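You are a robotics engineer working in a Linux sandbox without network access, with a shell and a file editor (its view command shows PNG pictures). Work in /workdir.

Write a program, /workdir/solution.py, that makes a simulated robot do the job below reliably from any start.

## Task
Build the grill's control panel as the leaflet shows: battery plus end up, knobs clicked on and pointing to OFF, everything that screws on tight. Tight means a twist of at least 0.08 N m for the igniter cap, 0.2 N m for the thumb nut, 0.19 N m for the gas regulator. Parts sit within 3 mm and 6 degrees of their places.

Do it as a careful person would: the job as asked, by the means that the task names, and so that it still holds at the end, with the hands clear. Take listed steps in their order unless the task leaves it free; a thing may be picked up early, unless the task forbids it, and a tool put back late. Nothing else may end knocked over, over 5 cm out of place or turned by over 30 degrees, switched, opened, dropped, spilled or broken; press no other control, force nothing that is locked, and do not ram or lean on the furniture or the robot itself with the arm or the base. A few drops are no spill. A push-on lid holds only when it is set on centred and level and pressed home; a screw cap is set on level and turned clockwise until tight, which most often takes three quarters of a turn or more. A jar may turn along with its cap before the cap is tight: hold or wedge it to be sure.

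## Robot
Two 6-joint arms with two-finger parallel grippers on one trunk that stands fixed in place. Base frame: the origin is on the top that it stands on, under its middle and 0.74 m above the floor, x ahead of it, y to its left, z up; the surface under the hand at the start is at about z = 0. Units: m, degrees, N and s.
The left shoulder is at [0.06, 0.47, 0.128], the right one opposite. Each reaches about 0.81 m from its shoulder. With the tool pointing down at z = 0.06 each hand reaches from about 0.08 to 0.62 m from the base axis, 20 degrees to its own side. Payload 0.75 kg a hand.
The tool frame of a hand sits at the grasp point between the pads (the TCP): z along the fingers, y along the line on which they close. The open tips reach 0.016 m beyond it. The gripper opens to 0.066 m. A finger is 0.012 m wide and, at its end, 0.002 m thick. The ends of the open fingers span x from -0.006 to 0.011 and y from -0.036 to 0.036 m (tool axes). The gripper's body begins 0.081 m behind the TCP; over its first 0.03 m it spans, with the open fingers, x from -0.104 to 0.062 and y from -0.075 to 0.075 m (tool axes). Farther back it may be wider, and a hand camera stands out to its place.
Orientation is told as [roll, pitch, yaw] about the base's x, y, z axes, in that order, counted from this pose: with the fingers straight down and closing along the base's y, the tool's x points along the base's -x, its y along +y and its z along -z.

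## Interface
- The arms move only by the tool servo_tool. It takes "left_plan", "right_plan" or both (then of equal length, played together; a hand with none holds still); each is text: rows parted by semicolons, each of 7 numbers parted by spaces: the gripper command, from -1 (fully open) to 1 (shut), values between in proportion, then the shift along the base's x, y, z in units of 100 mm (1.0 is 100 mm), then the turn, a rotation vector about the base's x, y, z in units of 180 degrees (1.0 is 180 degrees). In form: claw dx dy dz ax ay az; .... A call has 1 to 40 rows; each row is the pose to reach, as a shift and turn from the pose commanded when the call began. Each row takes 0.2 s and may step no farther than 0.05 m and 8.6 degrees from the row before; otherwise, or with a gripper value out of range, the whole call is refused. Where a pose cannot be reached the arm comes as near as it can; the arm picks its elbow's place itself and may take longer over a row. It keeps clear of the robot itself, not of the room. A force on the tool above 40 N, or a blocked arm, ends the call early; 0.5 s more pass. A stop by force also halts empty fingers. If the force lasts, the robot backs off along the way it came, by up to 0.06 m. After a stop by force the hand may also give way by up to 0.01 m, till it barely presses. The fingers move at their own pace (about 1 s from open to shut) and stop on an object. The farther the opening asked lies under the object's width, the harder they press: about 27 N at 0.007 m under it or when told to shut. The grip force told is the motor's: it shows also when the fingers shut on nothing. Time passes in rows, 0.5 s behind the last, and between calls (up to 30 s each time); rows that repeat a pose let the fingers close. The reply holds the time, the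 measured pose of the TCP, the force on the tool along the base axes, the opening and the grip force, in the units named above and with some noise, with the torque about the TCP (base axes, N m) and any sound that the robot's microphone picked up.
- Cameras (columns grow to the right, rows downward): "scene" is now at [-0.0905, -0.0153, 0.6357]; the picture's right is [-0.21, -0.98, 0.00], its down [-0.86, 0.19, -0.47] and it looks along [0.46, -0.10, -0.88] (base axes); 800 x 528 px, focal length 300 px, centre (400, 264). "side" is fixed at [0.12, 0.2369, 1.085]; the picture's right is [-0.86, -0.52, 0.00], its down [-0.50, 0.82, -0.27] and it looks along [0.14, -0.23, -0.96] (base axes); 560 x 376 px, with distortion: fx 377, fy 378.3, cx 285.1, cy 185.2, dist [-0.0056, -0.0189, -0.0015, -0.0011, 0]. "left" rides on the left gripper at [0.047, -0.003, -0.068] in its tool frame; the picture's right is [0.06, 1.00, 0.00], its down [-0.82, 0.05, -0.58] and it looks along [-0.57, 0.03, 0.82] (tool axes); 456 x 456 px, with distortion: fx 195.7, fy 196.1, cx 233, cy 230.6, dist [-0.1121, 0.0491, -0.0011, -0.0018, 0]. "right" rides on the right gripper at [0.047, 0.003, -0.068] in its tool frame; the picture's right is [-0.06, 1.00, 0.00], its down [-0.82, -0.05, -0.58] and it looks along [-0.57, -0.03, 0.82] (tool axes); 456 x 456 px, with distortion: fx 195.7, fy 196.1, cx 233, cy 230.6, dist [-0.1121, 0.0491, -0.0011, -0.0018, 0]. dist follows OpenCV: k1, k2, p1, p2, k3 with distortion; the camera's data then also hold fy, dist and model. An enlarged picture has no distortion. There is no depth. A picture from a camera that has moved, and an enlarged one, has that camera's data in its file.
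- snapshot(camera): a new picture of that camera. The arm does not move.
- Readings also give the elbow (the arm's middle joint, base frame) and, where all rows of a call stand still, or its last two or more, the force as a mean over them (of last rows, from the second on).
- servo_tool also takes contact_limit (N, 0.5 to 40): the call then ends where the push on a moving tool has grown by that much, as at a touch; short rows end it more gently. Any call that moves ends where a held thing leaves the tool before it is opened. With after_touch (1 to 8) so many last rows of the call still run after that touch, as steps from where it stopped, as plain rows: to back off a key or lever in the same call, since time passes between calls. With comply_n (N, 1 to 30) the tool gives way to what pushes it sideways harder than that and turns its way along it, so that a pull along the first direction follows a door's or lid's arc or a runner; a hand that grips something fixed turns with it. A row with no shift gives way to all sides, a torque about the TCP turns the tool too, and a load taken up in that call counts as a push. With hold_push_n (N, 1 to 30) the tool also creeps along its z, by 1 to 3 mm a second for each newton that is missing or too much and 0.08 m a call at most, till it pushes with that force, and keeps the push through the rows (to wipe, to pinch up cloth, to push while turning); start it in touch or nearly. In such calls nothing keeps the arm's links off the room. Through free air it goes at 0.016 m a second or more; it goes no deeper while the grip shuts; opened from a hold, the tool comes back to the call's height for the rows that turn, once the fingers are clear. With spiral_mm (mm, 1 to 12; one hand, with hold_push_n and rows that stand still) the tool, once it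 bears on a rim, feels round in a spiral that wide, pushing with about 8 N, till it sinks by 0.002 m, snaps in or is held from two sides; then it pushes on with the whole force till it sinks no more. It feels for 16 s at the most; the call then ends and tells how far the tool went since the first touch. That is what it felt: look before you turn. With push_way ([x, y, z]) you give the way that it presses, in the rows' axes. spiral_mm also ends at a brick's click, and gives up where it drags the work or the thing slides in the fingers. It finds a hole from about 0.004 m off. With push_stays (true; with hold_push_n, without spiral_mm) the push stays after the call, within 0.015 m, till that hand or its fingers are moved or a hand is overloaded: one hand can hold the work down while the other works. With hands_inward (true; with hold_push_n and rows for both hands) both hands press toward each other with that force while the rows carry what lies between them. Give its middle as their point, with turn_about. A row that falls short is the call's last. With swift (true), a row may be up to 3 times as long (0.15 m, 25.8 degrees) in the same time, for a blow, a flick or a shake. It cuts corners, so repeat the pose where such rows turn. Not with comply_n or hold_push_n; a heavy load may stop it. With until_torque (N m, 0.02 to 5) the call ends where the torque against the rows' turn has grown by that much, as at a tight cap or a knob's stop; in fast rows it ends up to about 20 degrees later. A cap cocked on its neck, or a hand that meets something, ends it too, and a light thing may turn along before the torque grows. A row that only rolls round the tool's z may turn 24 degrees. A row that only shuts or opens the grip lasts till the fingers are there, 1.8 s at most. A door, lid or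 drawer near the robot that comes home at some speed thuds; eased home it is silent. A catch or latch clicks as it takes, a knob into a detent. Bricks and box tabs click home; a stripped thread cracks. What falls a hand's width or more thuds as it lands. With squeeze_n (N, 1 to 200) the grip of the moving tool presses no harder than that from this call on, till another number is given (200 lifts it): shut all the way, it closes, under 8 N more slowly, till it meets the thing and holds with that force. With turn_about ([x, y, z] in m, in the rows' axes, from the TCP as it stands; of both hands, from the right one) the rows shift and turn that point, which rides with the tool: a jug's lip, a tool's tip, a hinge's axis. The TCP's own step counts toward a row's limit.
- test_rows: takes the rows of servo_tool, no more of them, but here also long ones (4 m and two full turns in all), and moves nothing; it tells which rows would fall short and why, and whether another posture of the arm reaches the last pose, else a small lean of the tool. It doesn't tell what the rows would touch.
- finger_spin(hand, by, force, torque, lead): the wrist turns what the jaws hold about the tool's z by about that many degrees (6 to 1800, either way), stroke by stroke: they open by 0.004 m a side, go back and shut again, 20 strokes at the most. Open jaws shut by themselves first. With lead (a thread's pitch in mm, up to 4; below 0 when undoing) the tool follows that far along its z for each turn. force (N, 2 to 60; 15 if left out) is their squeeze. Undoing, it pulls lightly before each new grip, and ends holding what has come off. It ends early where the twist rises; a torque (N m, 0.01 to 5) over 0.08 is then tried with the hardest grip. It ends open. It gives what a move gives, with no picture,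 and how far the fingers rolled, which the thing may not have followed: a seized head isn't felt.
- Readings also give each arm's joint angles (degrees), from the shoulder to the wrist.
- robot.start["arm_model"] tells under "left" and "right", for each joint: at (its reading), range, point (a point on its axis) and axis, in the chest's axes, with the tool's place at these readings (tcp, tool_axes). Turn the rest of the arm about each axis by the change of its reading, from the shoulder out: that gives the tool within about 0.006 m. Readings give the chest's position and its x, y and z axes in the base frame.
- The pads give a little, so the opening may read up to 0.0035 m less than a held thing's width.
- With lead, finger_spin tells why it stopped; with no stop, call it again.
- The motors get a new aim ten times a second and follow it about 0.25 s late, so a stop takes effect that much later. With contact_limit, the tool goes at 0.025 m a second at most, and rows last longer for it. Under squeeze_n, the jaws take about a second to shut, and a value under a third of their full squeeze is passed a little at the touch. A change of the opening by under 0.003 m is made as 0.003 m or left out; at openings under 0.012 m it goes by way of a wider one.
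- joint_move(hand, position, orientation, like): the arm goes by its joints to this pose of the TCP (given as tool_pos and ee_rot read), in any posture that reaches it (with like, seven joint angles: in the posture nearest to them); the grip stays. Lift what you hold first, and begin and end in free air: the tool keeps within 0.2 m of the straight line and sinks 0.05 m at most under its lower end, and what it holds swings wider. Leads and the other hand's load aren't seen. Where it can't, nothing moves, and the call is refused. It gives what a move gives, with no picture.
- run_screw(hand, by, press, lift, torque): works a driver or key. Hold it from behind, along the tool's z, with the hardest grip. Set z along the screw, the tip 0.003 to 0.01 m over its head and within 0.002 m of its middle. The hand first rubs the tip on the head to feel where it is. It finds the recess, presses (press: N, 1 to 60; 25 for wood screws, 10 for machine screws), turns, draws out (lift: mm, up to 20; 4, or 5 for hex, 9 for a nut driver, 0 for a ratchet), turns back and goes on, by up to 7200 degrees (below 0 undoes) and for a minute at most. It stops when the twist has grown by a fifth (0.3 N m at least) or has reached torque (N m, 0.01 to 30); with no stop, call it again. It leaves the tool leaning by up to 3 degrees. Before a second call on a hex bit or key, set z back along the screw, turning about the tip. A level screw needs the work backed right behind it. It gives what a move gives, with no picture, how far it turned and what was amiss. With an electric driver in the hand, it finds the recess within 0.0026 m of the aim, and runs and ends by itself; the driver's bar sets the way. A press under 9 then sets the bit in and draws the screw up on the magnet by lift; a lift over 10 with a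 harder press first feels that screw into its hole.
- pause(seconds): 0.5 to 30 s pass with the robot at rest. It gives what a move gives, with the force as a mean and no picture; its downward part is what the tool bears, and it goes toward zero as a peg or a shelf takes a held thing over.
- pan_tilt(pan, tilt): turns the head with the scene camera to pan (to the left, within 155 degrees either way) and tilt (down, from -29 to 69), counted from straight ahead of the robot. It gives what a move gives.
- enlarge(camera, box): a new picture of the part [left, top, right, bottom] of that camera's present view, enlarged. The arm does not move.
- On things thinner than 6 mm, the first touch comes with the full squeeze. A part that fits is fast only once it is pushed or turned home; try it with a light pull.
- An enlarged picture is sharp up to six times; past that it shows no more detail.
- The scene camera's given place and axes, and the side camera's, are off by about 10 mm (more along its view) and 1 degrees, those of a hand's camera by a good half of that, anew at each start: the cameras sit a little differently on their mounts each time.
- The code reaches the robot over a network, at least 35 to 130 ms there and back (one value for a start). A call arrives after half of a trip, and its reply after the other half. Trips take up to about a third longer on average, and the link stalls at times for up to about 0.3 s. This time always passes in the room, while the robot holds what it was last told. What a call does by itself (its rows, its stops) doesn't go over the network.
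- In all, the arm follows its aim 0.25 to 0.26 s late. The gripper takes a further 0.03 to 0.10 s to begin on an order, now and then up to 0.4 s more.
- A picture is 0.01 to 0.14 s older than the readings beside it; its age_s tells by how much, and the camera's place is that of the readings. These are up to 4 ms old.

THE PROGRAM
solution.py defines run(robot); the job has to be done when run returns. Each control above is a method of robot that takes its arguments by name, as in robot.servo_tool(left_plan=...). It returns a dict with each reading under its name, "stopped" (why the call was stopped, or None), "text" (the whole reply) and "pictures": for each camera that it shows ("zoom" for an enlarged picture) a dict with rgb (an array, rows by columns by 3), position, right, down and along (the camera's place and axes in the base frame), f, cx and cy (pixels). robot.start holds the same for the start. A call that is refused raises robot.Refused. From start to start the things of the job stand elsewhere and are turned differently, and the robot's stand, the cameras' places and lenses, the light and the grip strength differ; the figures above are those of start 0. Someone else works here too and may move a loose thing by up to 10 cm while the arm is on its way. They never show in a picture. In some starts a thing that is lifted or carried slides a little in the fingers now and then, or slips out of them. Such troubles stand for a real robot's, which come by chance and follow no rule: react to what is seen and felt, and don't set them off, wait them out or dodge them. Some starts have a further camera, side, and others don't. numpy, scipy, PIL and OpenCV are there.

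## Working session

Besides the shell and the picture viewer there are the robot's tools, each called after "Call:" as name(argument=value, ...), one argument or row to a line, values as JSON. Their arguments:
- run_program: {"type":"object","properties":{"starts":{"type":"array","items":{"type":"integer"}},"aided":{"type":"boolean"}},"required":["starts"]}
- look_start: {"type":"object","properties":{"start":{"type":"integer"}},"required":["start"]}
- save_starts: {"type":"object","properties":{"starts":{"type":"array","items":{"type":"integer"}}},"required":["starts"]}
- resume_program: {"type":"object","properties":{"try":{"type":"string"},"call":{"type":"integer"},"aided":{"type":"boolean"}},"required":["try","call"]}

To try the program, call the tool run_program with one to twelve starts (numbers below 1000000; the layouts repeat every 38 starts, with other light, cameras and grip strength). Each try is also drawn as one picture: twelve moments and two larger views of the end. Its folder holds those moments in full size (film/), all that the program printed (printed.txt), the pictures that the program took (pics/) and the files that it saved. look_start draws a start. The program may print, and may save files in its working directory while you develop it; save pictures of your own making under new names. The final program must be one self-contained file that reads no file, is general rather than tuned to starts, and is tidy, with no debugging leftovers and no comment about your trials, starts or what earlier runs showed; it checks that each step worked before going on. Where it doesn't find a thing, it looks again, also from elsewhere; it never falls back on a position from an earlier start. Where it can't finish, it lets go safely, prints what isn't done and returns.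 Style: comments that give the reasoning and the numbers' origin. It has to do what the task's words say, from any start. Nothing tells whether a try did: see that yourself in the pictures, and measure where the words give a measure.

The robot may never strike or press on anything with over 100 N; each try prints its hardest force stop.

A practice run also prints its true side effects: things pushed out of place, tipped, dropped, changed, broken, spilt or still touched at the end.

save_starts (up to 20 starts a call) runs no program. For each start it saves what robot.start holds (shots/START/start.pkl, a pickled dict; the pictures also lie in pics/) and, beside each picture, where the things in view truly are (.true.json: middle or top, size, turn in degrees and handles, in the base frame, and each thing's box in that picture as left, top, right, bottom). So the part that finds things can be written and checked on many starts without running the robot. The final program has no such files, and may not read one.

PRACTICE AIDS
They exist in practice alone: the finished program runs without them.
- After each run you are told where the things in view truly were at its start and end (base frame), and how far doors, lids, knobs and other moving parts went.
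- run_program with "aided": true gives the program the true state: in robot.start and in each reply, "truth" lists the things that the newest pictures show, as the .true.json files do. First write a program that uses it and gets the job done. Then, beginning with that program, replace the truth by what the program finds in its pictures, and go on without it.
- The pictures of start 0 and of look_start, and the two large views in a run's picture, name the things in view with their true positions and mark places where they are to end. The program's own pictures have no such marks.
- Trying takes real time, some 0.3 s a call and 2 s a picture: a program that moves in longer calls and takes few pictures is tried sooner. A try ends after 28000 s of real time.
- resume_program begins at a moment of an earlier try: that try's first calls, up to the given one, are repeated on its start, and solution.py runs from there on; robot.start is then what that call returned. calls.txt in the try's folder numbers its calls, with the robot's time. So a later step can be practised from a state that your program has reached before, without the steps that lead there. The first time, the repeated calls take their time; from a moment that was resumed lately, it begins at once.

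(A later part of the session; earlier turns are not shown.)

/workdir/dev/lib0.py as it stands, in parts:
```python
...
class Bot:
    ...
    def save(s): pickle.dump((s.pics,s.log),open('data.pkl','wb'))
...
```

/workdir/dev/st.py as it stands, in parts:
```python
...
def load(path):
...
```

View /workdir/runs/051_start117/film.png

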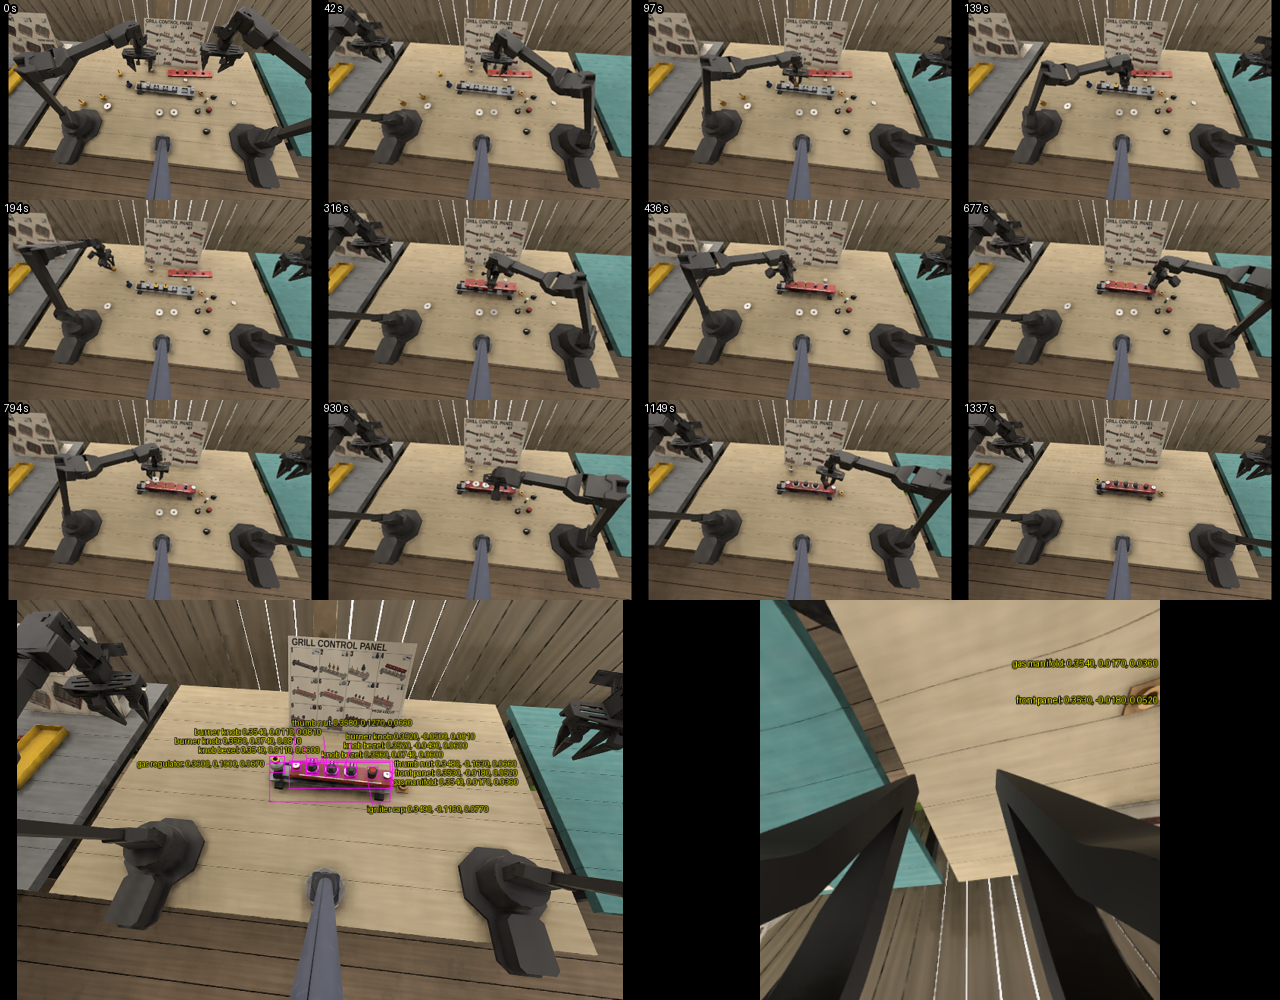

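```bash
cd /workdir; ls runs/051_start117 runs/051_start117/film | head -40
```

```text
runs/051_start117:
calls.txt
film
film.png
pics
printed.txt
solution.py

runs/051_start117/film:
00_0s.png
01_42s.png
02_97s.png
03_139s.png
04_194s.png
05_316s.png
06_436s.png
07_677s.png
08_794s.png
09_930s.png
10_1149s.png
11_1337s.png
```

Call:
run_program(
  starts=[20,21,22,23,24,25,26,27,28,29],
)

```text
start 20: the program ran to its end; ended at 1560 s after 1022 calls; force stops 0; side effects: none; picture: runs/052_start20/film.png
truly, at the start (base frame, m): gas manifold middle [0.311, 0.105, 0.036], turned -89.0 degrees; gas valve middle [0.198, 0.407, 0.031], turned -154.0 degrees; knob bezel middle [0.258, 0.354, 0.007], turned -10.0 degrees; gas valve middle [0.187, 0.205, 0.031], turned 165.0 degrees; knob bezel middle [0.097, 0.034, 0.007], turned 45.0 degrees; gas valve middle [0.536, 0.282, 0.031], turned -72.0 degrees; knob bezel middle [0.474, -0.141, 0.007], turned -13.0 degrees; spark igniter middle [0.333, 0.378, 0.026], turned -146.0 degrees; igniter battery middle [0.233, -0.16, 0.025], turned -16.0 degrees; front panel middle [0.435, 0.082, 0.007], turned -93.0 degrees; burner knob middle [0.179, -0.197, 0.013], turned -91.0 degrees; burner knob middle [0.197, -0.32, 0.013], turned -25.0 degrees; burner knob middle [0.174, -0.064, 0.013], turned 171.0 degrees; thumb nut middle [0.139, 0.122, 0.008], turned -118.0 degrees; thumb nut middle [0.354, -0.189, 0.008], turned 87.0 degrees; igniter cap middle [0.12, -0.176, 0.015], turned 170.0 degrees
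truly, at the end (base frame, m): gas manifold middle [0.309, 0.104, 0.036], turned -90.0 degrees; gas valve middle [0.316, 0.037, 0.051], turned -91.0 degrees; knob bezel middle [0.309, 0.16, 0.06], turned 37.0 degrees; gas valve middle [0.315, 0.1, 0.051], turned -89.0 degrees; knob bezel middle [0.309, 0.037, 0.06], turned 30.0 degrees; gas valve middle [0.316, 0.16, 0.051], turned -90.0 degrees; knob bezel middle [0.309, 0.1, 0.06], turned -42.0 degrees; spark igniter middle [0.309, -0.029, 0.046], turned -93.0 degrees; igniter battery middle [0.31, -0.028, 0.055], turned -3.0 degrees; front panel middle [0.309, 0.069, 0.052], turned -90.0 degrees; burner knob middle [0.308, 0.099, 0.081], turned -90.0 degrees; burner knob middle [0.309, 0.16, 0.081], turned -89.0 degrees; burner knob middle [0.309, 0.038, 0.081], turned -90.0 degrees; thumb nut middle [0.31, -0.076, 0.066], turned 37.0 degrees; thumb nut middle [0.308, 0.214, 0.066], turned -71.0 degrees; igniter cap middle [0.309, -0.029, 0.077], turned -117.0 degrees
Trying again, because the left arm fell short: out of reach.
All parts are mounted.

start 21: the program ran to its end; ended at 1932 s after 1362 calls; force stops 1, the hardest at 41 N; side effects: none; picture: runs/052_start21/film.png
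truly, at the start (base frame, m): gas manifold middle [0.323, -0.076, 0.036], turned -89.0 degrees; gas valve middle [0.347, 0.195, 0.031], turned 159.0 degrees; knob bezel middle [0.144, 0.282, 0.007], turned 27.0 degrees; gas valve middle [0.379, 0.335, 0.031], turned -42.0 degrees; knob bezel middle [0.238, -0.375, 0.007], turned -167.0 degrees; gas valve middle [0.142, 0.075, 0.031], turned -146.0 degrees; knob bezel middle [0.204, -0.075, 0.007], turned 117.0 degrees; spark igniter middle [0.221, 0.071, 0.026], turned -39.0 degrees; igniter battery middle [0.237, -0.217, 0.025], turned -82.0 degrees; front panel middle [0.45, -0.017, 0.007], turned -86.0 degrees; burner knob middle [0.497, -0.396, 0.013], turned -101.0 degrees; burner knob middle [0.099, -0.144, 0.013], turned -175.0 degrees; burner knob middle [0.212, -0.457, 0.013], turned -19.0 degrees; thumb nut middle [0.531, -0.085, 0.008], turned 66.0 degrees; thumb nut middle [0.092, -0.31, 0.008], turned 171.0 degrees; igniter cap middle [0.229, -0.276, 0.015], turned -19.0 degrees
truly, at the end (base frame, m): gas manifold middle [0.321, -0.077, 0.036], turned -89.0 degrees; gas valve middle [0.329, -0.081, 0.051], turned -89.0 degrees; knob bezel middle [0.322, -0.142, 0.06], turned -151.0 degrees; gas valve middle [0.328, -0.02, 0.051], turned -89.0 degrees; knob bezel middle [0.32, -0.018, 0.06], turned 165.0 degrees; gas valve middle [0.33, -0.144, 0.051], turned -90.0 degrees; knob bezel middle [0.321, -0.08, 0.06], turned 142.0 degrees; spark igniter middle [0.323, -0.21, 0.046], turned -92.0 degrees; igniter battery middle [0.324, -0.21, 0.055], turned -146.0 degrees; front panel middle [0.321, -0.111, 0.052], turned -89.0 degrees; burner knob middle [0.321, -0.02, 0.081], turned -89.0 degrees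; burner knob middle [0.323, -0.144, 0.081], turned -88.0 degrees; burner knob middle [0.322, -0.081, 0.081], turned -89.0 degrees; thumb nut middle [0.319, 0.033, 0.066], turned 98.0 degrees; thumb nut middle [0.324, -0.257, 0.066], turned 71.0 degrees; igniter cap middle [0.323, -0.21, 0.077], turned -96.0 degrees
Trying again, because the left arm stopped: stopped in row 5 (left hand): the held thing left the tool; the commanded pose is now the measured one.
Trying again, because the left arm fell short: stopped in row 2 (left hand): the force on the tool passed its limit at 41 N (the readings are from after the stop); the commanded pose is now the measured one.
Trying again, because the right arm stopped: stopped in row 7 (right hand): the held thing left the tool; the commanded pose is now the measured one.
Trying again, because the left arm stopped: stopped in row 8 (left hand): the held thing left the tool; the commanded pose is now the measured one.
All parts are mounted.

start 22: the program ran to its end; ended at 1443 s after 930 calls; force stops 0; side effects: none; picture: runs/052_start22/film.png
truly, at the start (base frame, m): gas manifold middle [0.313, 0.037, 0.036], turned -94.0 degrees; gas valve middle [0.12, 0.056, 0.031], turned -91.0 degrees; knob bezel middle [0.204, 0.37, 0.007], turned 90.0 degrees; gas valve middle [0.305, 0.286, 0.031], turned 60.0 degrees; knob bezel middle [0.159, 0.123, 0.007], turned 39.0 degrees; gas valve middle [0.126, 0.358, 0.031], turned -39.0 degrees; knob bezel middle [0.089, 0.279, 0.007], turned 75.0 degrees; spark igniter middle [0.407, 0.302, 0.026], turned -79.0 degrees; igniter battery middle [0.548, 0.087, 0.025], turned -140.0 degrees; front panel middle [0.466, -0.032, 0.007], turned -97.0 degrees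; burner knob middle [0.138, -0.061, 0.013], turned -168.0 degrees; burner knob middle [0.175, -0.147, 0.013], turned -58.0 degrees; burner knob middle [0.27, -0.272, 0.013], turned -140.0 degrees; thumb nut middle [0.192, 0.0, 0.008], turned 23.0 degrees; thumb nut middle [0.445, -0.264, 0.008], turned -129.0 degrees; igniter cap middle [0.396, -0.434, 0.015], turned 87.0 degrees
truly, at the end (base frame, m): gas manifold middle [0.313, 0.037, 0.036], turned -94.0 degrees; gas valve middle [0.32, 0.031, 0.051], turned -94.0 degrees; knob bezel middle [0.317, 0.092, 0.06], turned 117.0 degrees; gas valve middle [0.324, 0.093, 0.051], turned -95.0 degrees; knob bezel middle [0.313, 0.031, 0.06], turned 8.0 degrees; gas valve middle [0.314, -0.031, 0.051], turned -94.0 degrees; knob bezel middle [0.308, -0.032, 0.06], turned -109.0 degrees; spark igniter middle [0.303, -0.096, 0.046], turned 83.0 degrees; igniter battery middle [0.303, -0.096, 0.055], turned 138.0 degrees; front panel middle [0.31, 0.001, 0.052], turned -94.0 degrees; burner knob middle [0.307, -0.031, 0.081], turned -94.0 degrees; burner knob middle [0.317, 0.093, 0.081], turned -95.0 degrees; burner knob middle [0.313, 0.031, 0.081], turned -94.0 degrees; thumb nut middle [0.299, -0.143, 0.066], turned -32.0 degrees; thumb nut middle [0.321, 0.146, 0.066], turned 53.0 degrees; igniter cap middle [0.303, -0.096, 0.077], turned 140.0 degrees
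Trying again, because the thumb nut is not where it was.
All parts are mounted.

start 23: the program ran to its end; ended at 1543 s after 988 calls; force stops 0; side effects: none; picture: runs/052_start23/film.png
truly, at the start (base frame, m): gas manifold middle [0.353, -0.044, 0.036], turned -98.0 degrees; gas valve middle [0.07, 0.199, 0.031], turned -25.0 degrees; knob bezel middle [0.264, 0.237, 0.007], turned 10.0 degrees; gas valve middle [0.336, 0.236, 0.031], turned -141.0 degrees; knob bezel middle [0.12, -0.034, 0.007], turned -52.0 degrees; gas valve middle [0.203, 0.254, 0.031], turned -101.0 degrees; knob bezel middle [0.082, -0.113, 0.007], turned 14.0 degrees; spark igniter middle [0.298, 0.36, 0.026], turned -134.0 degrees; igniter battery middle [0.377, -0.277, 0.025], turned -132.0 degrees; front panel middle [0.51, -0.205, 0.007], turned 95.0 degrees; burner knob middle [0.43, -0.388, 0.013], turned 79.0 degrees; burner knob middle [0.457, -0.453, 0.013], turned 16.0 degrees; burner knob middle [0.265, -0.444, 0.013], turned 25.0 degrees; thumb nut middle [0.224, -0.085, 0.008], turned 94.0 degrees; thumb nut middle [0.096, -0.32, 0.008], turned -177.0 degrees; igniter cap middle [0.326, -0.507, 0.015], turned -16.0 degrees
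truly, at the end (base frame, m): gas manifold middle [0.352, -0.044, 0.036], turned -99.0 degrees; gas valve middle [0.349, -0.11, 0.051], turned -99.0 degrees; knob bezel middle [0.362, 0.012, 0.06], turned 136.0 degrees; gas valve middle [0.367, 0.012, 0.051], turned -99.0 degrees; knob bezel middle [0.352, -0.048, 0.06], turned 131.0 degrees; gas valve middle [0.358, -0.049, 0.051], turned -98.0 degrees; knob bezel middle [0.343, -0.109, 0.06], turned 22.0 degrees; spark igniter middle [0.332, -0.175, 0.046], turned -102.0 degrees; igniter battery middle [0.332, -0.175, 0.055], turned -11.0 degrees; front panel middle [0.347, -0.078, 0.052], turned -99.0 degrees; burner knob middle [0.36, 0.013, 0.081], turned -99.0 degrees; burner knob middle [0.351, -0.048, 0.081], turned -98.0 degrees; burner knob middle [0.343, -0.109, 0.081], turned -99.0 degrees; thumb nut middle [0.368, 0.065, 0.066], turned 51.0 degrees; thumb nut middle [0.325, -0.222, 0.066], turned 59.0 degrees; igniter cap middle [0.332, -0.175, 0.077], turned 48.0 degrees
All parts are mounted.

start 24: the program ran to its end; ended at 1511 s after 982 calls; force stops 0; side effects: none; picture: runs/052_start24/film.png
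truly, at the start (base frame, m): gas manifold middle [0.34, 0.098, 0.036], turned -89.0 degrees; gas valve middle [0.241, 0.177, 0.031], turned -124.0 degrees; knob bezel middle [0.08, 0.332, 0.007], turned -134.0 degrees; gas valve middle [0.078, 0.19, 0.031], turned 11.0 degrees; knob bezel middle [0.155, 0.243, 0.007], turned 27.0 degrees; gas valve middle [0.39, 0.472, 0.031], turned 54.0 degrees; knob bezel middle [0.215, 0.05, 0.007], turned -89.0 degrees; spark igniter middle [0.415, 0.564, 0.026], turned 79.0 degrees; igniter battery middle [0.425, -0.074, 0.025], turned 24.0 degrees; front panel middle [0.446, 0.169, 0.007], turned -89.0 degrees; burner knob middle [0.116, -0.223, 0.013], turned -148.0 degrees; burner knob middle [0.551, -0.067, 0.013], turned 169.0 degrees; burner knob middle [0.105, -0.116, 0.013], turned 136.0 degrees; thumb nut middle [0.41, -0.252, 0.008], turned 74.0 degrees; thumb nut middle [0.559, 0.101, 0.008], turned 142.0 degrees; igniter cap middle [0.277, -0.341, 0.015], turned 155.0 degrees
truly, at the end (base frame, m): gas manifold middle [0.338, 0.098, 0.036], turned -89.0 degrees; gas valve middle [0.346, 0.094, 0.051], turned -88.0 degrees; knob bezel middle [0.34, 0.031, 0.06], turned 107.0 degrees; gas valve middle [0.348, 0.032, 0.051], turned -89.0 degrees; knob bezel middle [0.337, 0.155, 0.06], turned -2.0 degrees; gas valve middle [0.345, 0.155, 0.051], turned -89.0 degrees; knob bezel middle [0.339, 0.094, 0.06], turned -133.0 degrees; spark igniter middle [0.341, -0.035, 0.046], turned 88.0 degrees; igniter battery middle [0.342, -0.035, 0.055], turned 31.0 degrees; front panel middle [0.338, 0.063, 0.052], turned -89.0 degrees; burner knob middle [0.338, 0.155, 0.081], turned -88.0 degrees; burner knob middle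 [0.339, 0.094, 0.081], turned -89.0 degrees; burner knob middle [0.341, 0.032, 0.081], turned -89.0 degrees; thumb nut middle [0.342, -0.082, 0.066], turned -9.0 degrees; thumb nut middle [0.336, 0.208, 0.066], turned -90.0 degrees; igniter cap middle [0.341, -0.035, 0.077], turned 46.0 degrees
All parts are mounted.

start 25: the program ran to its end; ended at 1624 s after 1050 calls; force stops 0; side effects: none; picture: runs/052_start25/film.png
truly, at the start (base frame, m): gas manifold middle [0.313, 0.055, 0.036], turned -88.0 degrees; gas valve middle [0.24, 0.35, 0.031], turned 93.0 degrees; knob bezel middle [0.123, 0.124, 0.007], turned -2.0 degrees; gas valve middle [0.457, 0.502, 0.031], turned 156.0 degrees; knob bezel middle [0.129, 0.049, 0.007], turned -123.0 degrees; gas valve middle [0.308, 0.375, 0.031], turned 45.0 degrees; knob bezel middle [0.17, -0.283, 0.007], turned -27.0 degrees; spark igniter middle [0.536, 0.343, 0.026], turned 81.0 degrees; igniter battery middle [0.302, -0.275, 0.025], turned -46.0 degrees; front panel middle [0.5, -0.027, 0.007], turned 104.0 degrees; burner knob middle [0.453, -0.376, 0.013], turned -116.0 degrees; burner knob middle [0.185, -0.114, 0.013], turned -144.0 degrees; burner knob middle [0.031, -0.281, 0.013], turned -57.0 degrees; thumb nut middle [0.581, -0.299, 0.008], turned 56.0 degrees; thumb nut middle [0.24, -0.2, 0.008], turned -93.0 degrees; igniter cap middle [0.196, -0.366, 0.015], turned -148.0 degrees
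truly, at the end (base frame, m): gas manifold middle [0.31, 0.055, 0.036], turned -88.0 degrees; gas valve middle [0.318, 0.051, 0.051], turned -87.0 degrees; knob bezel middle [0.309, 0.113, 0.06], turned -14.0 degrees; gas valve middle [0.315, 0.113, 0.051], turned -88.0 degrees; knob bezel middle [0.313, -0.011, 0.06], turned 44.0 degrees; gas valve middle [0.32, -0.011, 0.051], turned -87.0 degrees; knob bezel middle [0.311, 0.051, 0.06], turned -162.0 degrees; spark igniter middle [0.315, -0.078, 0.046], turned 89.0 degrees; igniter battery middle [0.315, -0.077, 0.055], turned -75.0 degrees; front panel middle [0.312, 0.02, 0.052], turned -88.0 degrees; burner knob middle [0.308, 0.113, 0.081], turned -88.0 degrees; burner knob middle [0.311, 0.051, 0.081], turned -88.0 degrees; burner knob middle [0.313, -0.011, 0.081], turned -88.0 degrees; thumb nut middle [0.317, -0.125, 0.066], turned 158.0 degrees; thumb nut middle [0.306, 0.165, 0.066], turned -23.0 degrees; igniter cap middle [0.315, -0.078, 0.077], turned 89.0 degrees
Trying again, because the valve has turned in the fingers.
Trying again, because the thumb nut is not where it was.
All parts are mounted.

start 26: the program ran to its end; ended at 1382 s after 924 calls; force stops 0; side effects: none; picture: runs/052_start26/film.png
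truly, at the start (base frame, m): gas manifold middle [0.349, -0.155, 0.036], turned -88.0 degrees; gas valve middle [0.214, -0.038, 0.031], turned 25.0 degrees; knob bezel middle [0.498, -0.229, 0.007], turned -30.0 degrees; gas valve middle [0.199, 0.034, 0.031], turned 147.0 degrees; knob bezel middle [0.509, 0.001, 0.007], turned 131.0 degrees; gas valve middle [0.345, 0.226, 0.031], turned 43.0 degrees; knob bezel middle [0.145, -0.32, 0.007], turned 26.0 degrees; spark igniter middle [0.213, 0.116, 0.026], turned -95.0 degrees; igniter battery middle [0.548, -0.163, 0.025], turned -9.0 degrees; front panel middle [0.463, 0.135, 0.007], turned -175.0 degrees; burner knob middle [0.206, -0.569, 0.013], turned -139.0 degrees; burner knob middle [0.446, -0.458, 0.013], turned 93.0 degrees; burner knob middle [0.18, -0.154, 0.013], turned -11.0 degrees; thumb nut middle [0.14, -0.224, 0.008], turned 124.0 degrees; thumb nut middle [0.121, -0.048, 0.008], turned 179.0 degrees; igniter cap middle [0.211, -0.416, 0.015], turned 46.0 degrees
truly, at the end (base frame, m): gas manifold middle [0.345, -0.155, 0.036], turned -88.0 degrees; gas valve middle [0.35, -0.098, 0.051], turned -88.0 degrees; knob bezel middle [0.343, -0.098, 0.06], turned -119.0 degrees; gas valve middle [0.353, -0.16, 0.051], turned -87.0 degrees; knob bezel middle [0.348, -0.222, 0.06], turned -105.0 degrees; gas valve middle [0.355, -0.222, 0.051], turned -87.0 degrees; knob bezel middle [0.346, -0.16, 0.06], turned -15.0 degrees; spark igniter middle [0.35, -0.288, 0.046], turned 89.0 degrees; igniter battery middle [0.35, -0.289, 0.055], turned 90.0 degrees; front panel middle [0.346, -0.191, 0.052], turned -88.0 degrees; burner knob middle [0.346, -0.16, 0.081], turned -88.0 degrees; burner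 knob middle [0.343, -0.098, 0.081], turned -88.0 degrees; burner knob middle [0.348, -0.222, 0.081], turned -88.0 degrees; thumb nut middle [0.34, -0.046, 0.066], turned 87.0 degrees; thumb nut middle [0.352, -0.335, 0.066], turned -38.0 degrees; igniter cap middle [0.35, -0.288, 0.077], turned 15.0 degrees
All parts are mounted.

start 27: the program ran to its end; ended at 1462 s after 929 calls; force stops 0; side effects: none; picture: runs/052_start27/film.png
truly, at the start (base frame, m): gas manifold middle [0.346, 0.016, 0.036], turned -88.0 degrees; gas valve middle [0.42, 0.308, 0.031], turned -84.0 degrees; knob bezel middle [0.21, 0.25, 0.007], turned -101.0 degrees; gas valve middle [0.28, 0.388, 0.031], turned -133.0 degrees; knob bezel middle [0.154, 0.367, 0.007], turned 17.0 degrees; gas valve middle [0.1, 0.25, 0.031], turned 142.0 degrees; knob bezel middle [0.212, 0.041, 0.007], turned 34.0 degrees; spark igniter middle [0.343, 0.43, 0.026], turned 113.0 degrees; igniter battery middle [0.281, -0.291, 0.025], turned -22.0 degrees; front panel middle [0.511, 0.304, 0.007], turned 90.0 degrees; burner knob middle [0.545, -0.2, 0.013], turned 19.0 degrees; burner knob middle [0.241, -0.123, 0.013], turned 32.0 degrees; burner knob middle [0.113, -0.168, 0.013], turned 1.0 degrees; thumb nut middle [0.242, -0.242, 0.008], turned -41.0 degrees; thumb nut middle [0.172, -0.322, 0.008], turned -15.0 degrees; igniter cap middle [0.492, -0.027, 0.015], turned 162.0 degrees
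truly, at the end (base frame, m): gas manifold middle [0.343, 0.016, 0.036], turned -88.0 degrees; gas valve middle [0.348, 0.072, 0.051], turned -88.0 degrees; knob bezel middle [0.341, 0.072, 0.06], turned -131.0 degrees; gas valve middle [0.351, 0.011, 0.051], turned -88.0 degrees; knob bezel middle [0.345, -0.052, 0.06], turned -132.0 degrees; gas valve middle [0.352, -0.051, 0.051], turned -88.0 degrees; knob bezel middle [0.343, 0.01, 0.06], turned -11.0 degrees; spark igniter middle [0.347, -0.117, 0.046], turned -91.0 degrees; igniter battery middle [0.347, -0.117, 0.055], turned 5.0 degrees; front panel middle [0.344, -0.019, 0.052], turned -88.0 degrees; burner knob middle [0.344, 0.011, 0.081], turned -88.0 degrees; burner knob middle [0.341, 0.072, 0.081], turned -87.0 degrees; burner knob middle [0.345, -0.051, 0.081], turned -89.0 degrees; thumb nut middle [0.339, 0.126, 0.066], turned 27.0 degrees; thumb nut middle [0.349, -0.164, 0.066], turned -98.0 degrees; igniter cap middle [0.347, -0.117, 0.077], turned 130.0 degrees
All parts are mounted.

start 28: the program ran to its end; ended at 1269 s after 852 calls; force stops 0; side effects: none; picture: runs/052_start28/film.png
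truly, at the start (base frame, m): gas manifold middle [0.342, 0.044, 0.036], turned -92.0 degrees; gas valve middle [0.24, 0.443, 0.031], turned -134.0 degrees; knob bezel middle [0.429, 0.388, 0.007], turned 92.0 degrees; gas valve middle [0.344, 0.341, 0.031], turned 19.0 degrees; knob bezel middle [0.109, -0.049, 0.007], turned -48.0 degrees; gas valve middle [0.445, 0.246, 0.031], turned -19.0 degrees; knob bezel middle [0.232, 0.11, 0.007], turned 92.0 degrees; spark igniter middle [0.29, 0.327, 0.026], turned 68.0 degrees; igniter battery middle [0.184, 0.015, 0.025], turned 90.0 degrees; front panel middle [0.492, -0.093, 0.007], turned 96.0 degrees; burner knob middle [0.258, -0.419, 0.013], turned -102.0 degrees; burner knob middle [0.201, -0.15, 0.013], turned -5.0 degrees; burner knob middle [0.438, -0.388, 0.013], turned 45.0 degrees; thumb nut middle [0.297, -0.267, 0.008], turned 94.0 degrees; thumb nut middle [0.242, 0.01, 0.008], turned -107.0 degrees; igniter cap middle [0.205, -0.051, 0.015], turned 176.0 degrees
truly, at the end (base frame, m): gas manifold middle [0.34, 0.044, 0.036], turned -92.0 degrees; gas valve middle [0.345, -0.023, 0.051], turned -92.0 degrees; knob bezel middle [0.343, 0.1, 0.06], turned 104.0 degrees; gas valve middle [0.347, 0.038, 0.051], turned -92.0 degrees; knob bezel middle [0.337, -0.022, 0.06], turned 145.0 degrees; gas valve middle [0.349, 0.101, 0.051], turned -94.0 degrees; knob bezel middle [0.34, 0.038, 0.06], turned 5.0 degrees; spark igniter middle [0.334, -0.089, 0.046], turned -96.0 degrees; igniter battery middle [0.334, -0.089, 0.055], turned -112.0 degrees; front panel middle [0.338, 0.009, 0.052], turned -92.0 degrees; burner knob middle [0.34, 0.039, 0.081], turned -92.0 degrees; burner knob middle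 [0.338, -0.022, 0.081], turned -93.0 degrees; burner knob middle [0.342, 0.101, 0.081], turned -93.0 degrees; thumb nut middle [0.332, -0.136, 0.066], turned -10.0 degrees; thumb nut middle [0.344, 0.154, 0.066], turned -104.0 degrees; igniter cap middle [0.334, -0.089, 0.077], turned 153.0 degrees
Trying again, because the right arm stopped: stopped in row 4 (right hand): the held thing left the tool; the commanded pose is now the measured one.
All parts are mounted.

start 29: the program ran to its end; ended at 1385 s after 933 calls; force stops 0; side effects: none; picture: runs/052_start29/film.png
truly, at the start (base frame, m): gas manifold middle [0.323, 0.057, 0.036], turned -80.0 degrees; gas valve middle [0.523, 0.226, 0.031], turned -156.0 degrees; knob bezel middle [0.279, 0.361, 0.007], turned 167.0 degrees; gas valve middle [0.352, 0.338, 0.031], turned 135.0 degrees; knob bezel middle [0.114, 0.049, 0.007], turned 51.0 degrees; gas valve middle [0.217, 0.33, 0.031], turned 93.0 degrees; knob bezel middle [0.534, -0.068, 0.007], turned 10.0 degrees; spark igniter middle [0.164, 0.21, 0.026], turned 75.0 degrees; igniter battery middle [0.289, -0.183, 0.025], turned -68.0 degrees; front panel middle [0.461, 0.027, 0.007], turned -91.0 degrees; burner knob middle [0.19, -0.087, 0.013], turned 168.0 degrees; burner knob middle [0.463, -0.189, 0.013], turned -40.0 degrees; burner knob middle [0.271, -0.243, 0.013], turned -172.0 degrees; thumb nut middle [0.192, -0.378, 0.008], turned -179.0 degrees; thumb nut middle [0.338, -0.362, 0.008], turned -5.0 degrees; igniter cap middle [0.391, -0.403, 0.015], turned 50.0 degrees
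truly, at the end (base frame, m): gas manifold middle [0.321, 0.057, 0.036], turned -80.0 degrees; gas valve middle [0.339, -0.007, 0.051], turned -80.0 degrees; knob bezel middle [0.312, 0.113, 0.06], turned -156.0 degrees; gas valve middle [0.318, 0.115, 0.051], turned -80.0 degrees; knob bezel middle [0.333, -0.01, 0.06], turned -135.0 degrees; gas valve middle [0.329, 0.054, 0.051], turned -80.0 degrees; knob bezel middle [0.322, 0.052, 0.06], turned 4.0 degrees; spark igniter middle [0.343, -0.074, 0.046], turned 97.0 degrees; igniter battery middle [0.343, -0.074, 0.055], turned -49.0 degrees; front panel middle [0.327, 0.021, 0.052], turned -81.0 degrees; burner knob middle [0.333, -0.009, 0.081], turned -80.0 degrees; burner knob middle [0.312, 0.114, 0.081], turned -81.0 degrees; burner knob middle [0.322, 0.052, 0.081], turned -80.0 degrees; thumb nut middle [0.351, -0.121, 0.066], turned 89.0 degrees; thumb nut middle [0.302, 0.165, 0.066], turned 23.0 degrees; igniter cap middle [0.343, -0.074, 0.077], turned -33.0 degrees
All parts are mounted.
```

```bash
cd /workdir && head -5 runs/052_start21/calls.txt | cut -c1-250; tail -30 runs/052_start21/calls.txt | cut -c1-200; ls runs/052_start21/pics | wc -l; ls runs/052_start21/pics | tail -12
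```

```text
1 5.6 s servo_tool
2 6.7 s servo_tool
3 6.8 s enlarge
4 7.8 s servo_tool
5 7.8 s enlarge
1333 1898.0 s servo_tool
1334 1899.3 s servo_tool
1335 1900.3 s servo_tool
1336 1901.2 s servo_tool
1337 1902.2 s servo_tool
1338 1903.2 s servo_tool
1339 1904.1 s servo_tool
1340 1906.0 s servo_tool
1341 1906.9 s servo_tool
1342 1907.9 s servo_tool
1343 1908.8 s servo_tool
1344 1909.8 s servo_tool
1345 1910.8 s servo_tool
1346 1911.7 s servo_tool
1347 1913.5 s servo_tool
1348 1914.3 s servo_tool
1349 1915.2 s servo_tool
1350 1916.2 s servo_tool
1351 1917.1 s servo_tool
1352 1918.1 s servo_tool
1353 1919.0 s servo_tool
1354 1920.5 s servo_tool
1355 1921.5 s servo_tool
1356 1922.4 s servo_tool
1357 1923.4 s servo_tool
1358 1924.3 s servo_tool
1359 1925.9 s servo_tool
1360 1925.9 s enlarge
1361 1926.1 s enlarge
1362 1931.8 s servo_tool
780
972_zoom.json
972_zoom.png
983_zoom.json
983_zoom.png
984_zoom.json
984_zoom.png
990_zoom.json
990_zoom.png
993_zoom.json
993_zoom.png
997_zoom.json
997_zoom.png
```

```bash
cd /workdir && cat > dev/endv.py <<'E'
import sys,glob,os,re
from PIL import Image, ImageDraw
# last picture (regulator inspection), and the one before it, for each start of a run
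run=sys.argv[1]; back=[int(a) for a in sys.argv[2:]] or [1]
dirs=sorted(glob.glob(f'runs/{run}_start*'),key=lambda d:int(d.split('start')[1]))
tiles=[]
for d in dirs:
    ps=sorted(glob.glob(d+'/pics/*_zoom.png'),key=lambda p:int(os.path.basename(p).split('_')[0]))
    for b in back:
        im=Image.open(ps[-b]).convert('RGB').resize((300,300)); ImageDraw.Draw(im).text((3,3),d.split('_')[1]+' '+os.path.basename(ps[-b]),fill=(255,255,0)); tiles.append(im)
cols=5 if len(back)==1 else 4
out=Image.new('RGB',(300*cols,300*((len(tiles)+cols-1)//cols)))
for k,t in enumerate(tiles): out.paste(t,(300*(k%cols),300*(k//cols)))
out.save('dev/v.png')
E
python3 dev/endv.py 052 2
```

```text
(no output)
```

View /workdir/dev/v.png

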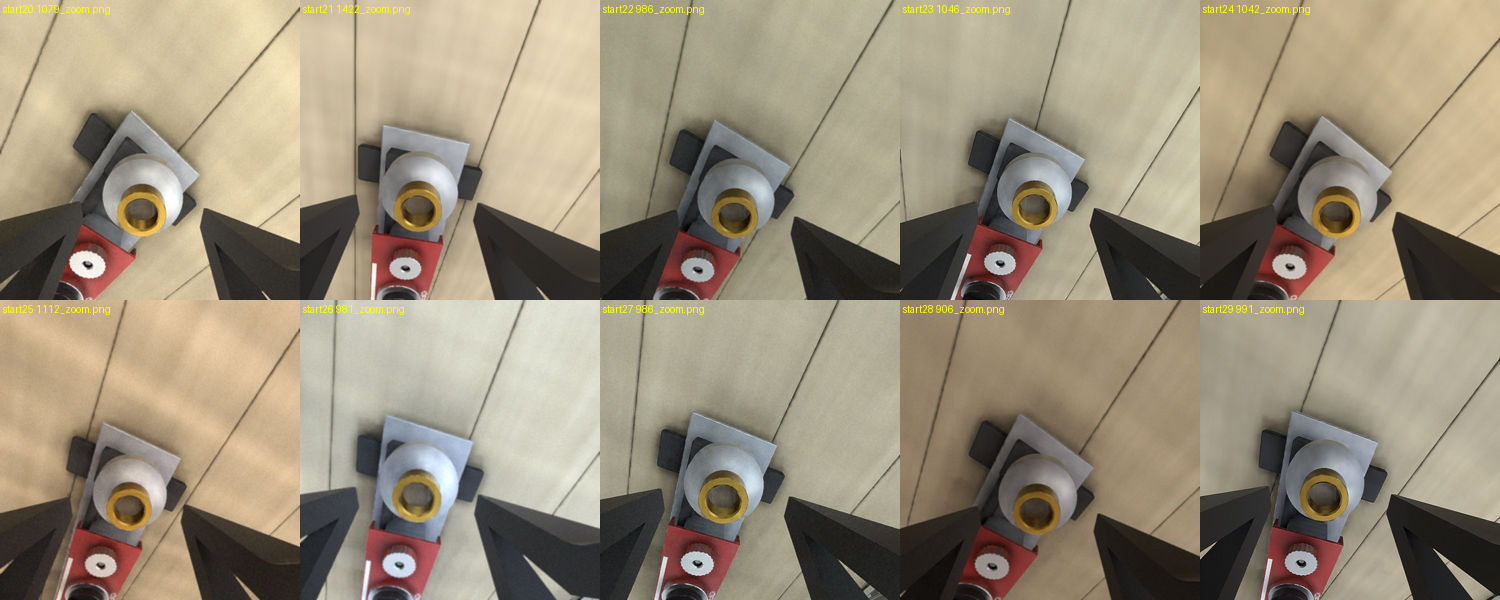

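```bash
cd /workdir && cat > dev/endb.py <<'E'
import sys,glob,os,re
from PIL import Image, ImageDraw
# pictures just before the cap is screwed on (second last long run of moves without a picture)
run=sys.argv[1]; backs=[int(a) for a in sys.argv[2:]]
dirs=sorted(glob.glob(f'runs/{run}_start*'),key=lambda d:int(d.split('start')[1]))
tiles=[]
for d in dirs:
    ps=sorted(glob.glob(d+'/pics/*_zoom.png'),key=lambda p:int(os.path.basename(p).split('_')[0]))
    ns=[int(os.path.basename(p).split('_')[0]) for p in ps]
    longs=[k for k in range(len(ns)-1) if ns[k+1]-ns[k]>24]
    print(d,[(ns[k],ns[k+1]-ns[k]) for k in longs])
    k=longs[-2]
    for b in backs:
        im=Image.open(ps[k-b]).convert('RGB').resize((300,300)); ImageDraw.Draw(im).text((3,3),d.split('_')[1]+' '+os.path.basename(ps[k-b]),fill=(255,255,0)); tiles.append(im)
cols=5 if len(backs)==1 else 4
out=Image.new('RGB',(300*cols,300*((len(tiles)+cols-1)//cols)))
for k,t in enumerate(tiles): out.paste(t,(300*(k%cols),300*(k//cols)))
out.save('dev/v.png')
E
python3 dev/endb.py 052 2 3
```

```text
runs/052_start20 [(414, 74), (547, 99), (950, 38), (1036, 43)]
runs/052_start21 [(559, 183), (789, 121), (1217, 41), (1370, 52)]
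runs/052_start22 [(371, 79), (517, 97), (879, 39), (943, 43)]
runs/052_start23 [(343, 120), (513, 116), (910, 38), (1001, 45)]
runs/052_start24 [(358, 96), (480, 119), (924, 49), (1000, 42)]
runs/052_start25 [(444, 71), (542, 163), (1002, 44), (1070, 42)]
runs/052_start26 [(355, 110), (515, 74), (871, 34), (932, 49)]
runs/052_start27 [(336, 109), (471, 112), (874, 38), (938, 48)]
runs/052_start28 [(291, 90), (452, 86), (802, 39), (865, 41)]
runs/052_start29 [(326, 94), (445, 130), (851, 39), (939, 52)]
```

View /workdir/dev/v.png

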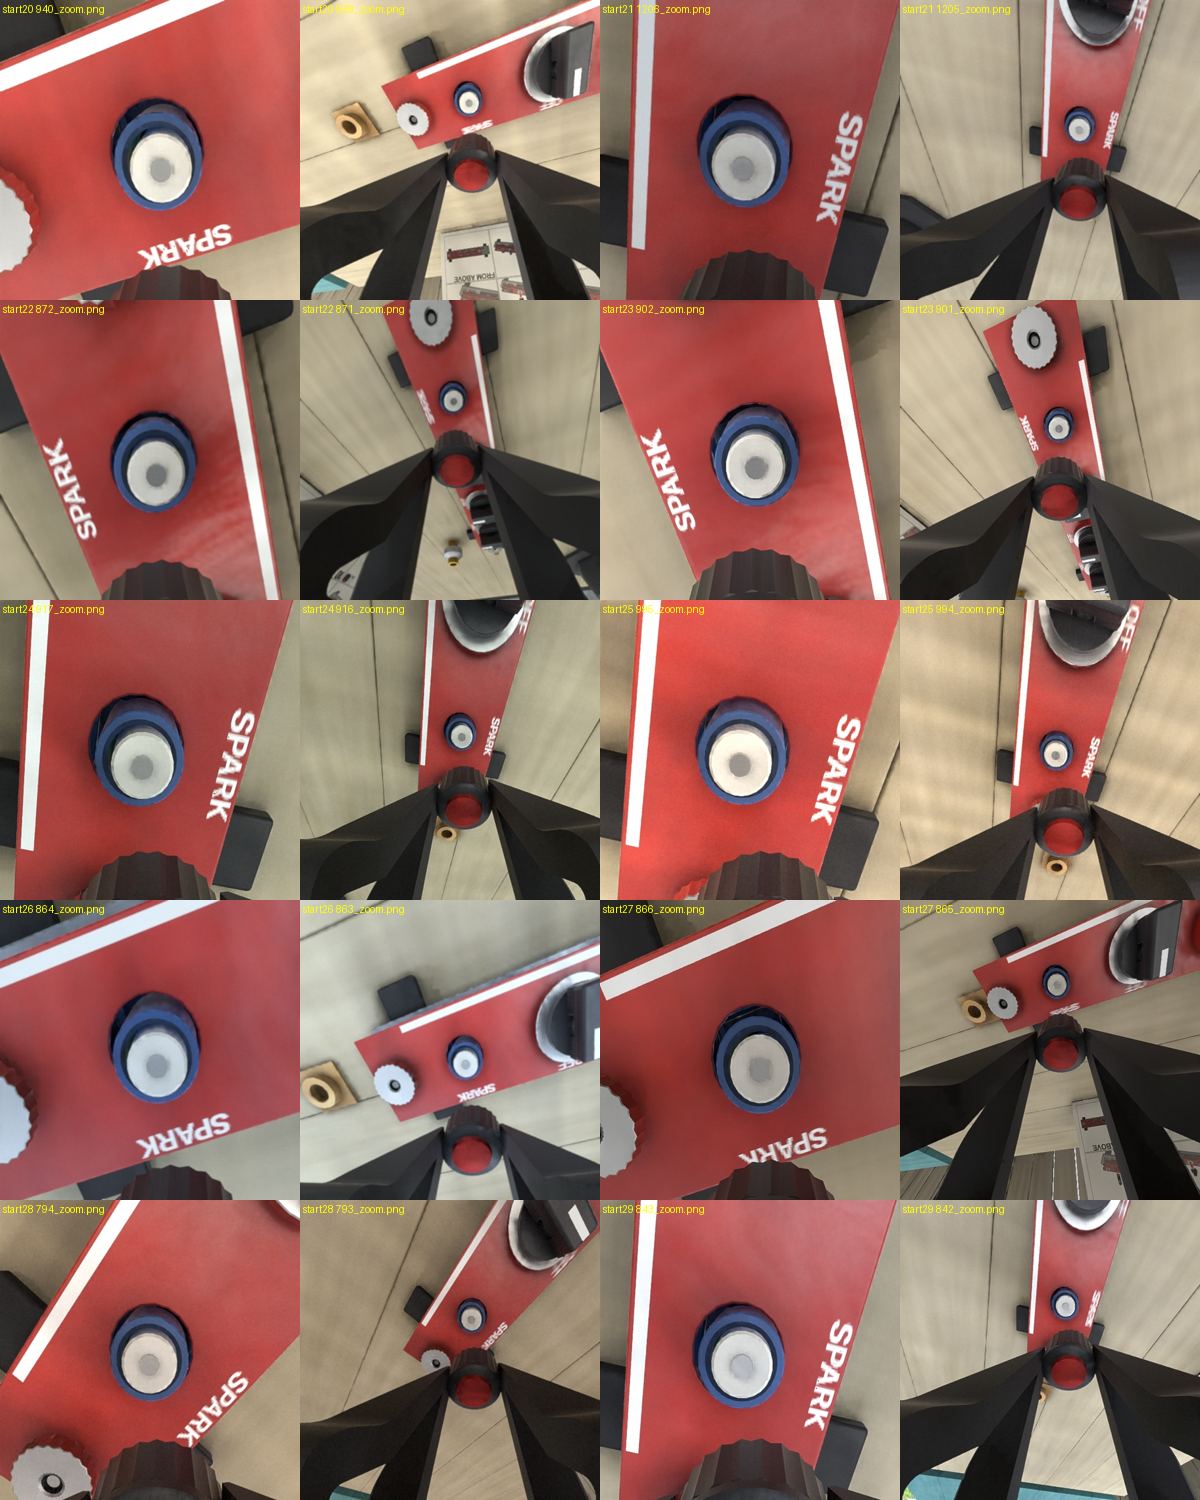

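View /workdir/runs/052_start21/film.png

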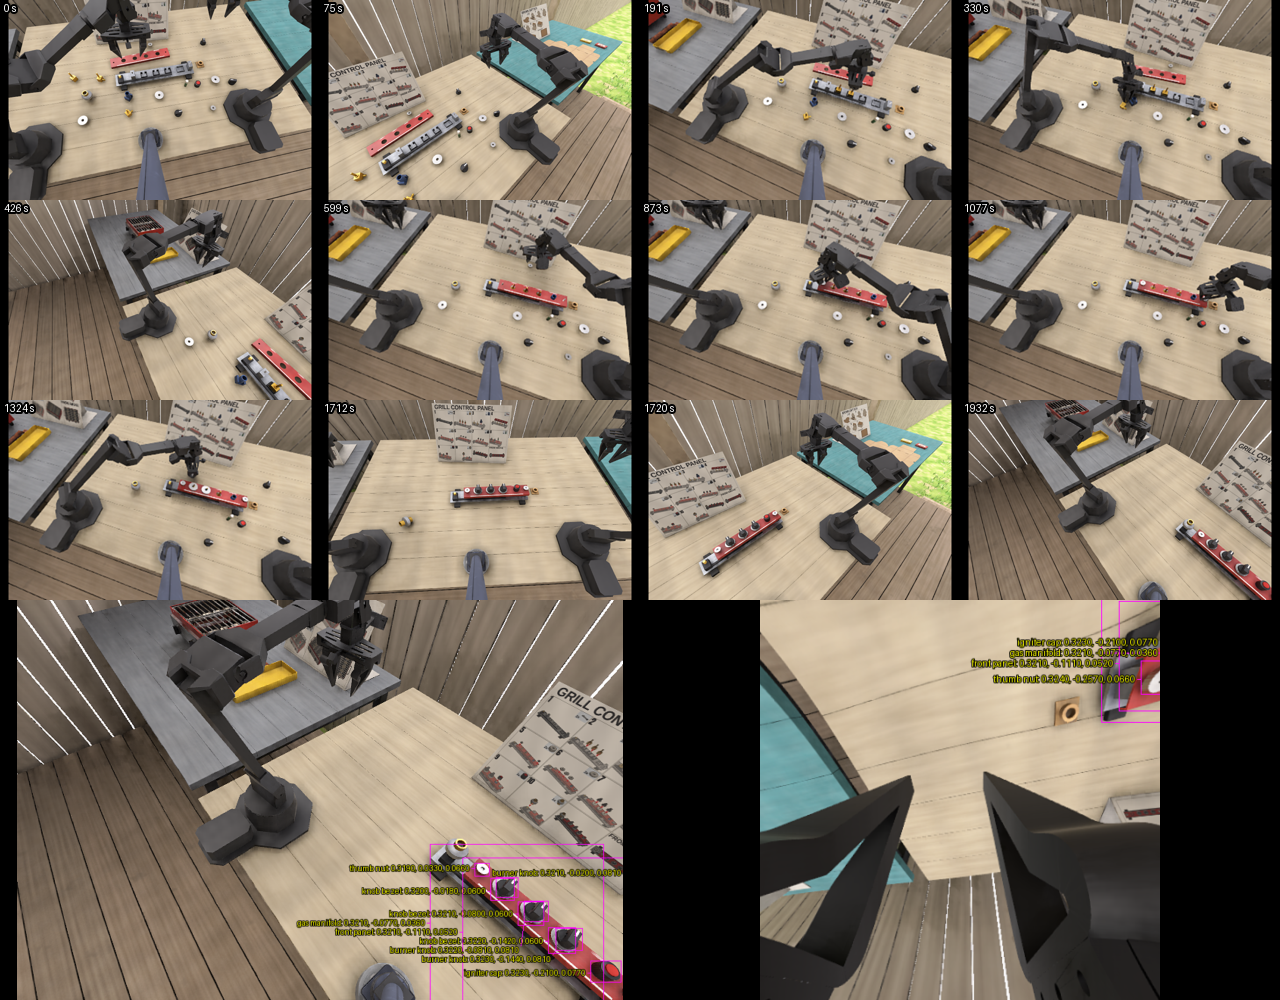

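```bash
cd /workdir && cat dev/pv.py; cat runs/052_start21/pics/972_zoom.json; echo; python3 - <<'E'
import glob,os,json
for s in (20,21,22,25,28):
    d=f'runs/052_start{s}'
    ps=sorted(glob.glob(d+'/pics/*.json'),key=lambda p:int(os.path.basename(p).split('_')[0]))
    out=[];prev=None
    for p in ps:
        j=json.load(open(p)); n=int(os.path.basename(p).split('_')[0])
        if 'zoom' not in p: continue
        head=j['position'][2]>0.55 and abs(j['position'][1])<0.1 and j['position'][0]<0.05
        if head and not prev: out.append(n)
        prev=head
    print(s,'head looks begin at',out)
E
```

```text
# montage of the hand-camera pictures of a run between two picture numbers
import sys,glob,json,cv2,numpy as np
run,a,b=sys.argv[1],int(sys.argv[2]),int(sys.argv[3]); cols=int(sys.argv[4]) if len(sys.argv)>4 else 6
ims=[]
for f in sorted(glob.glob(f'/workdir/runs/{run}/pics/*_zoom.png'),key=lambda f:int(f.split('/')[-1].split('_')[0])):
    n=int(f.split('/')[-1].split('_')[0])
    if a<=n<=b:
        im=cv2.imread(f)
        if im.shape[0]!=im.shape[1]: continue
        s=1500//cols; im=cv2.resize(im,(s,s),interpolation=cv2.INTER_AREA); cv2.putText(im,str(n),(4,18),0,.6,(0,255,255),2); ims.append(im)
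print(len(ims)); ims=ims[:cols*5]; ims+=[np.zeros_like(ims[0])]*(-len(ims)%cols)
cv2.imwrite('/workdir/dev/v.png',np.vstack([np.hstack(ims[i:i+cols]) for i in range(0,len(ims),cols)]))
{"position": [0.2837, -0.0772, 0.1637], "right": [0.0552, 0.9984, 0.0105], "down": [0.869, -0.0533, 0.4919], "along": [0.4917, -0.0181, -0.8705], "f": 463.9, "cx": 303.5, "cy": 281.2, "age_s": 0.035}
20 head looks begin at [17, 46, 193]
21 head looks begin at [17, 47, 187, 247, 363, 1275]
22 head looks begin at [17, 46, 459]
25 head looks begin at [17, 46, 125, 363]
28 head looks begin at [17, 46, 399]
```

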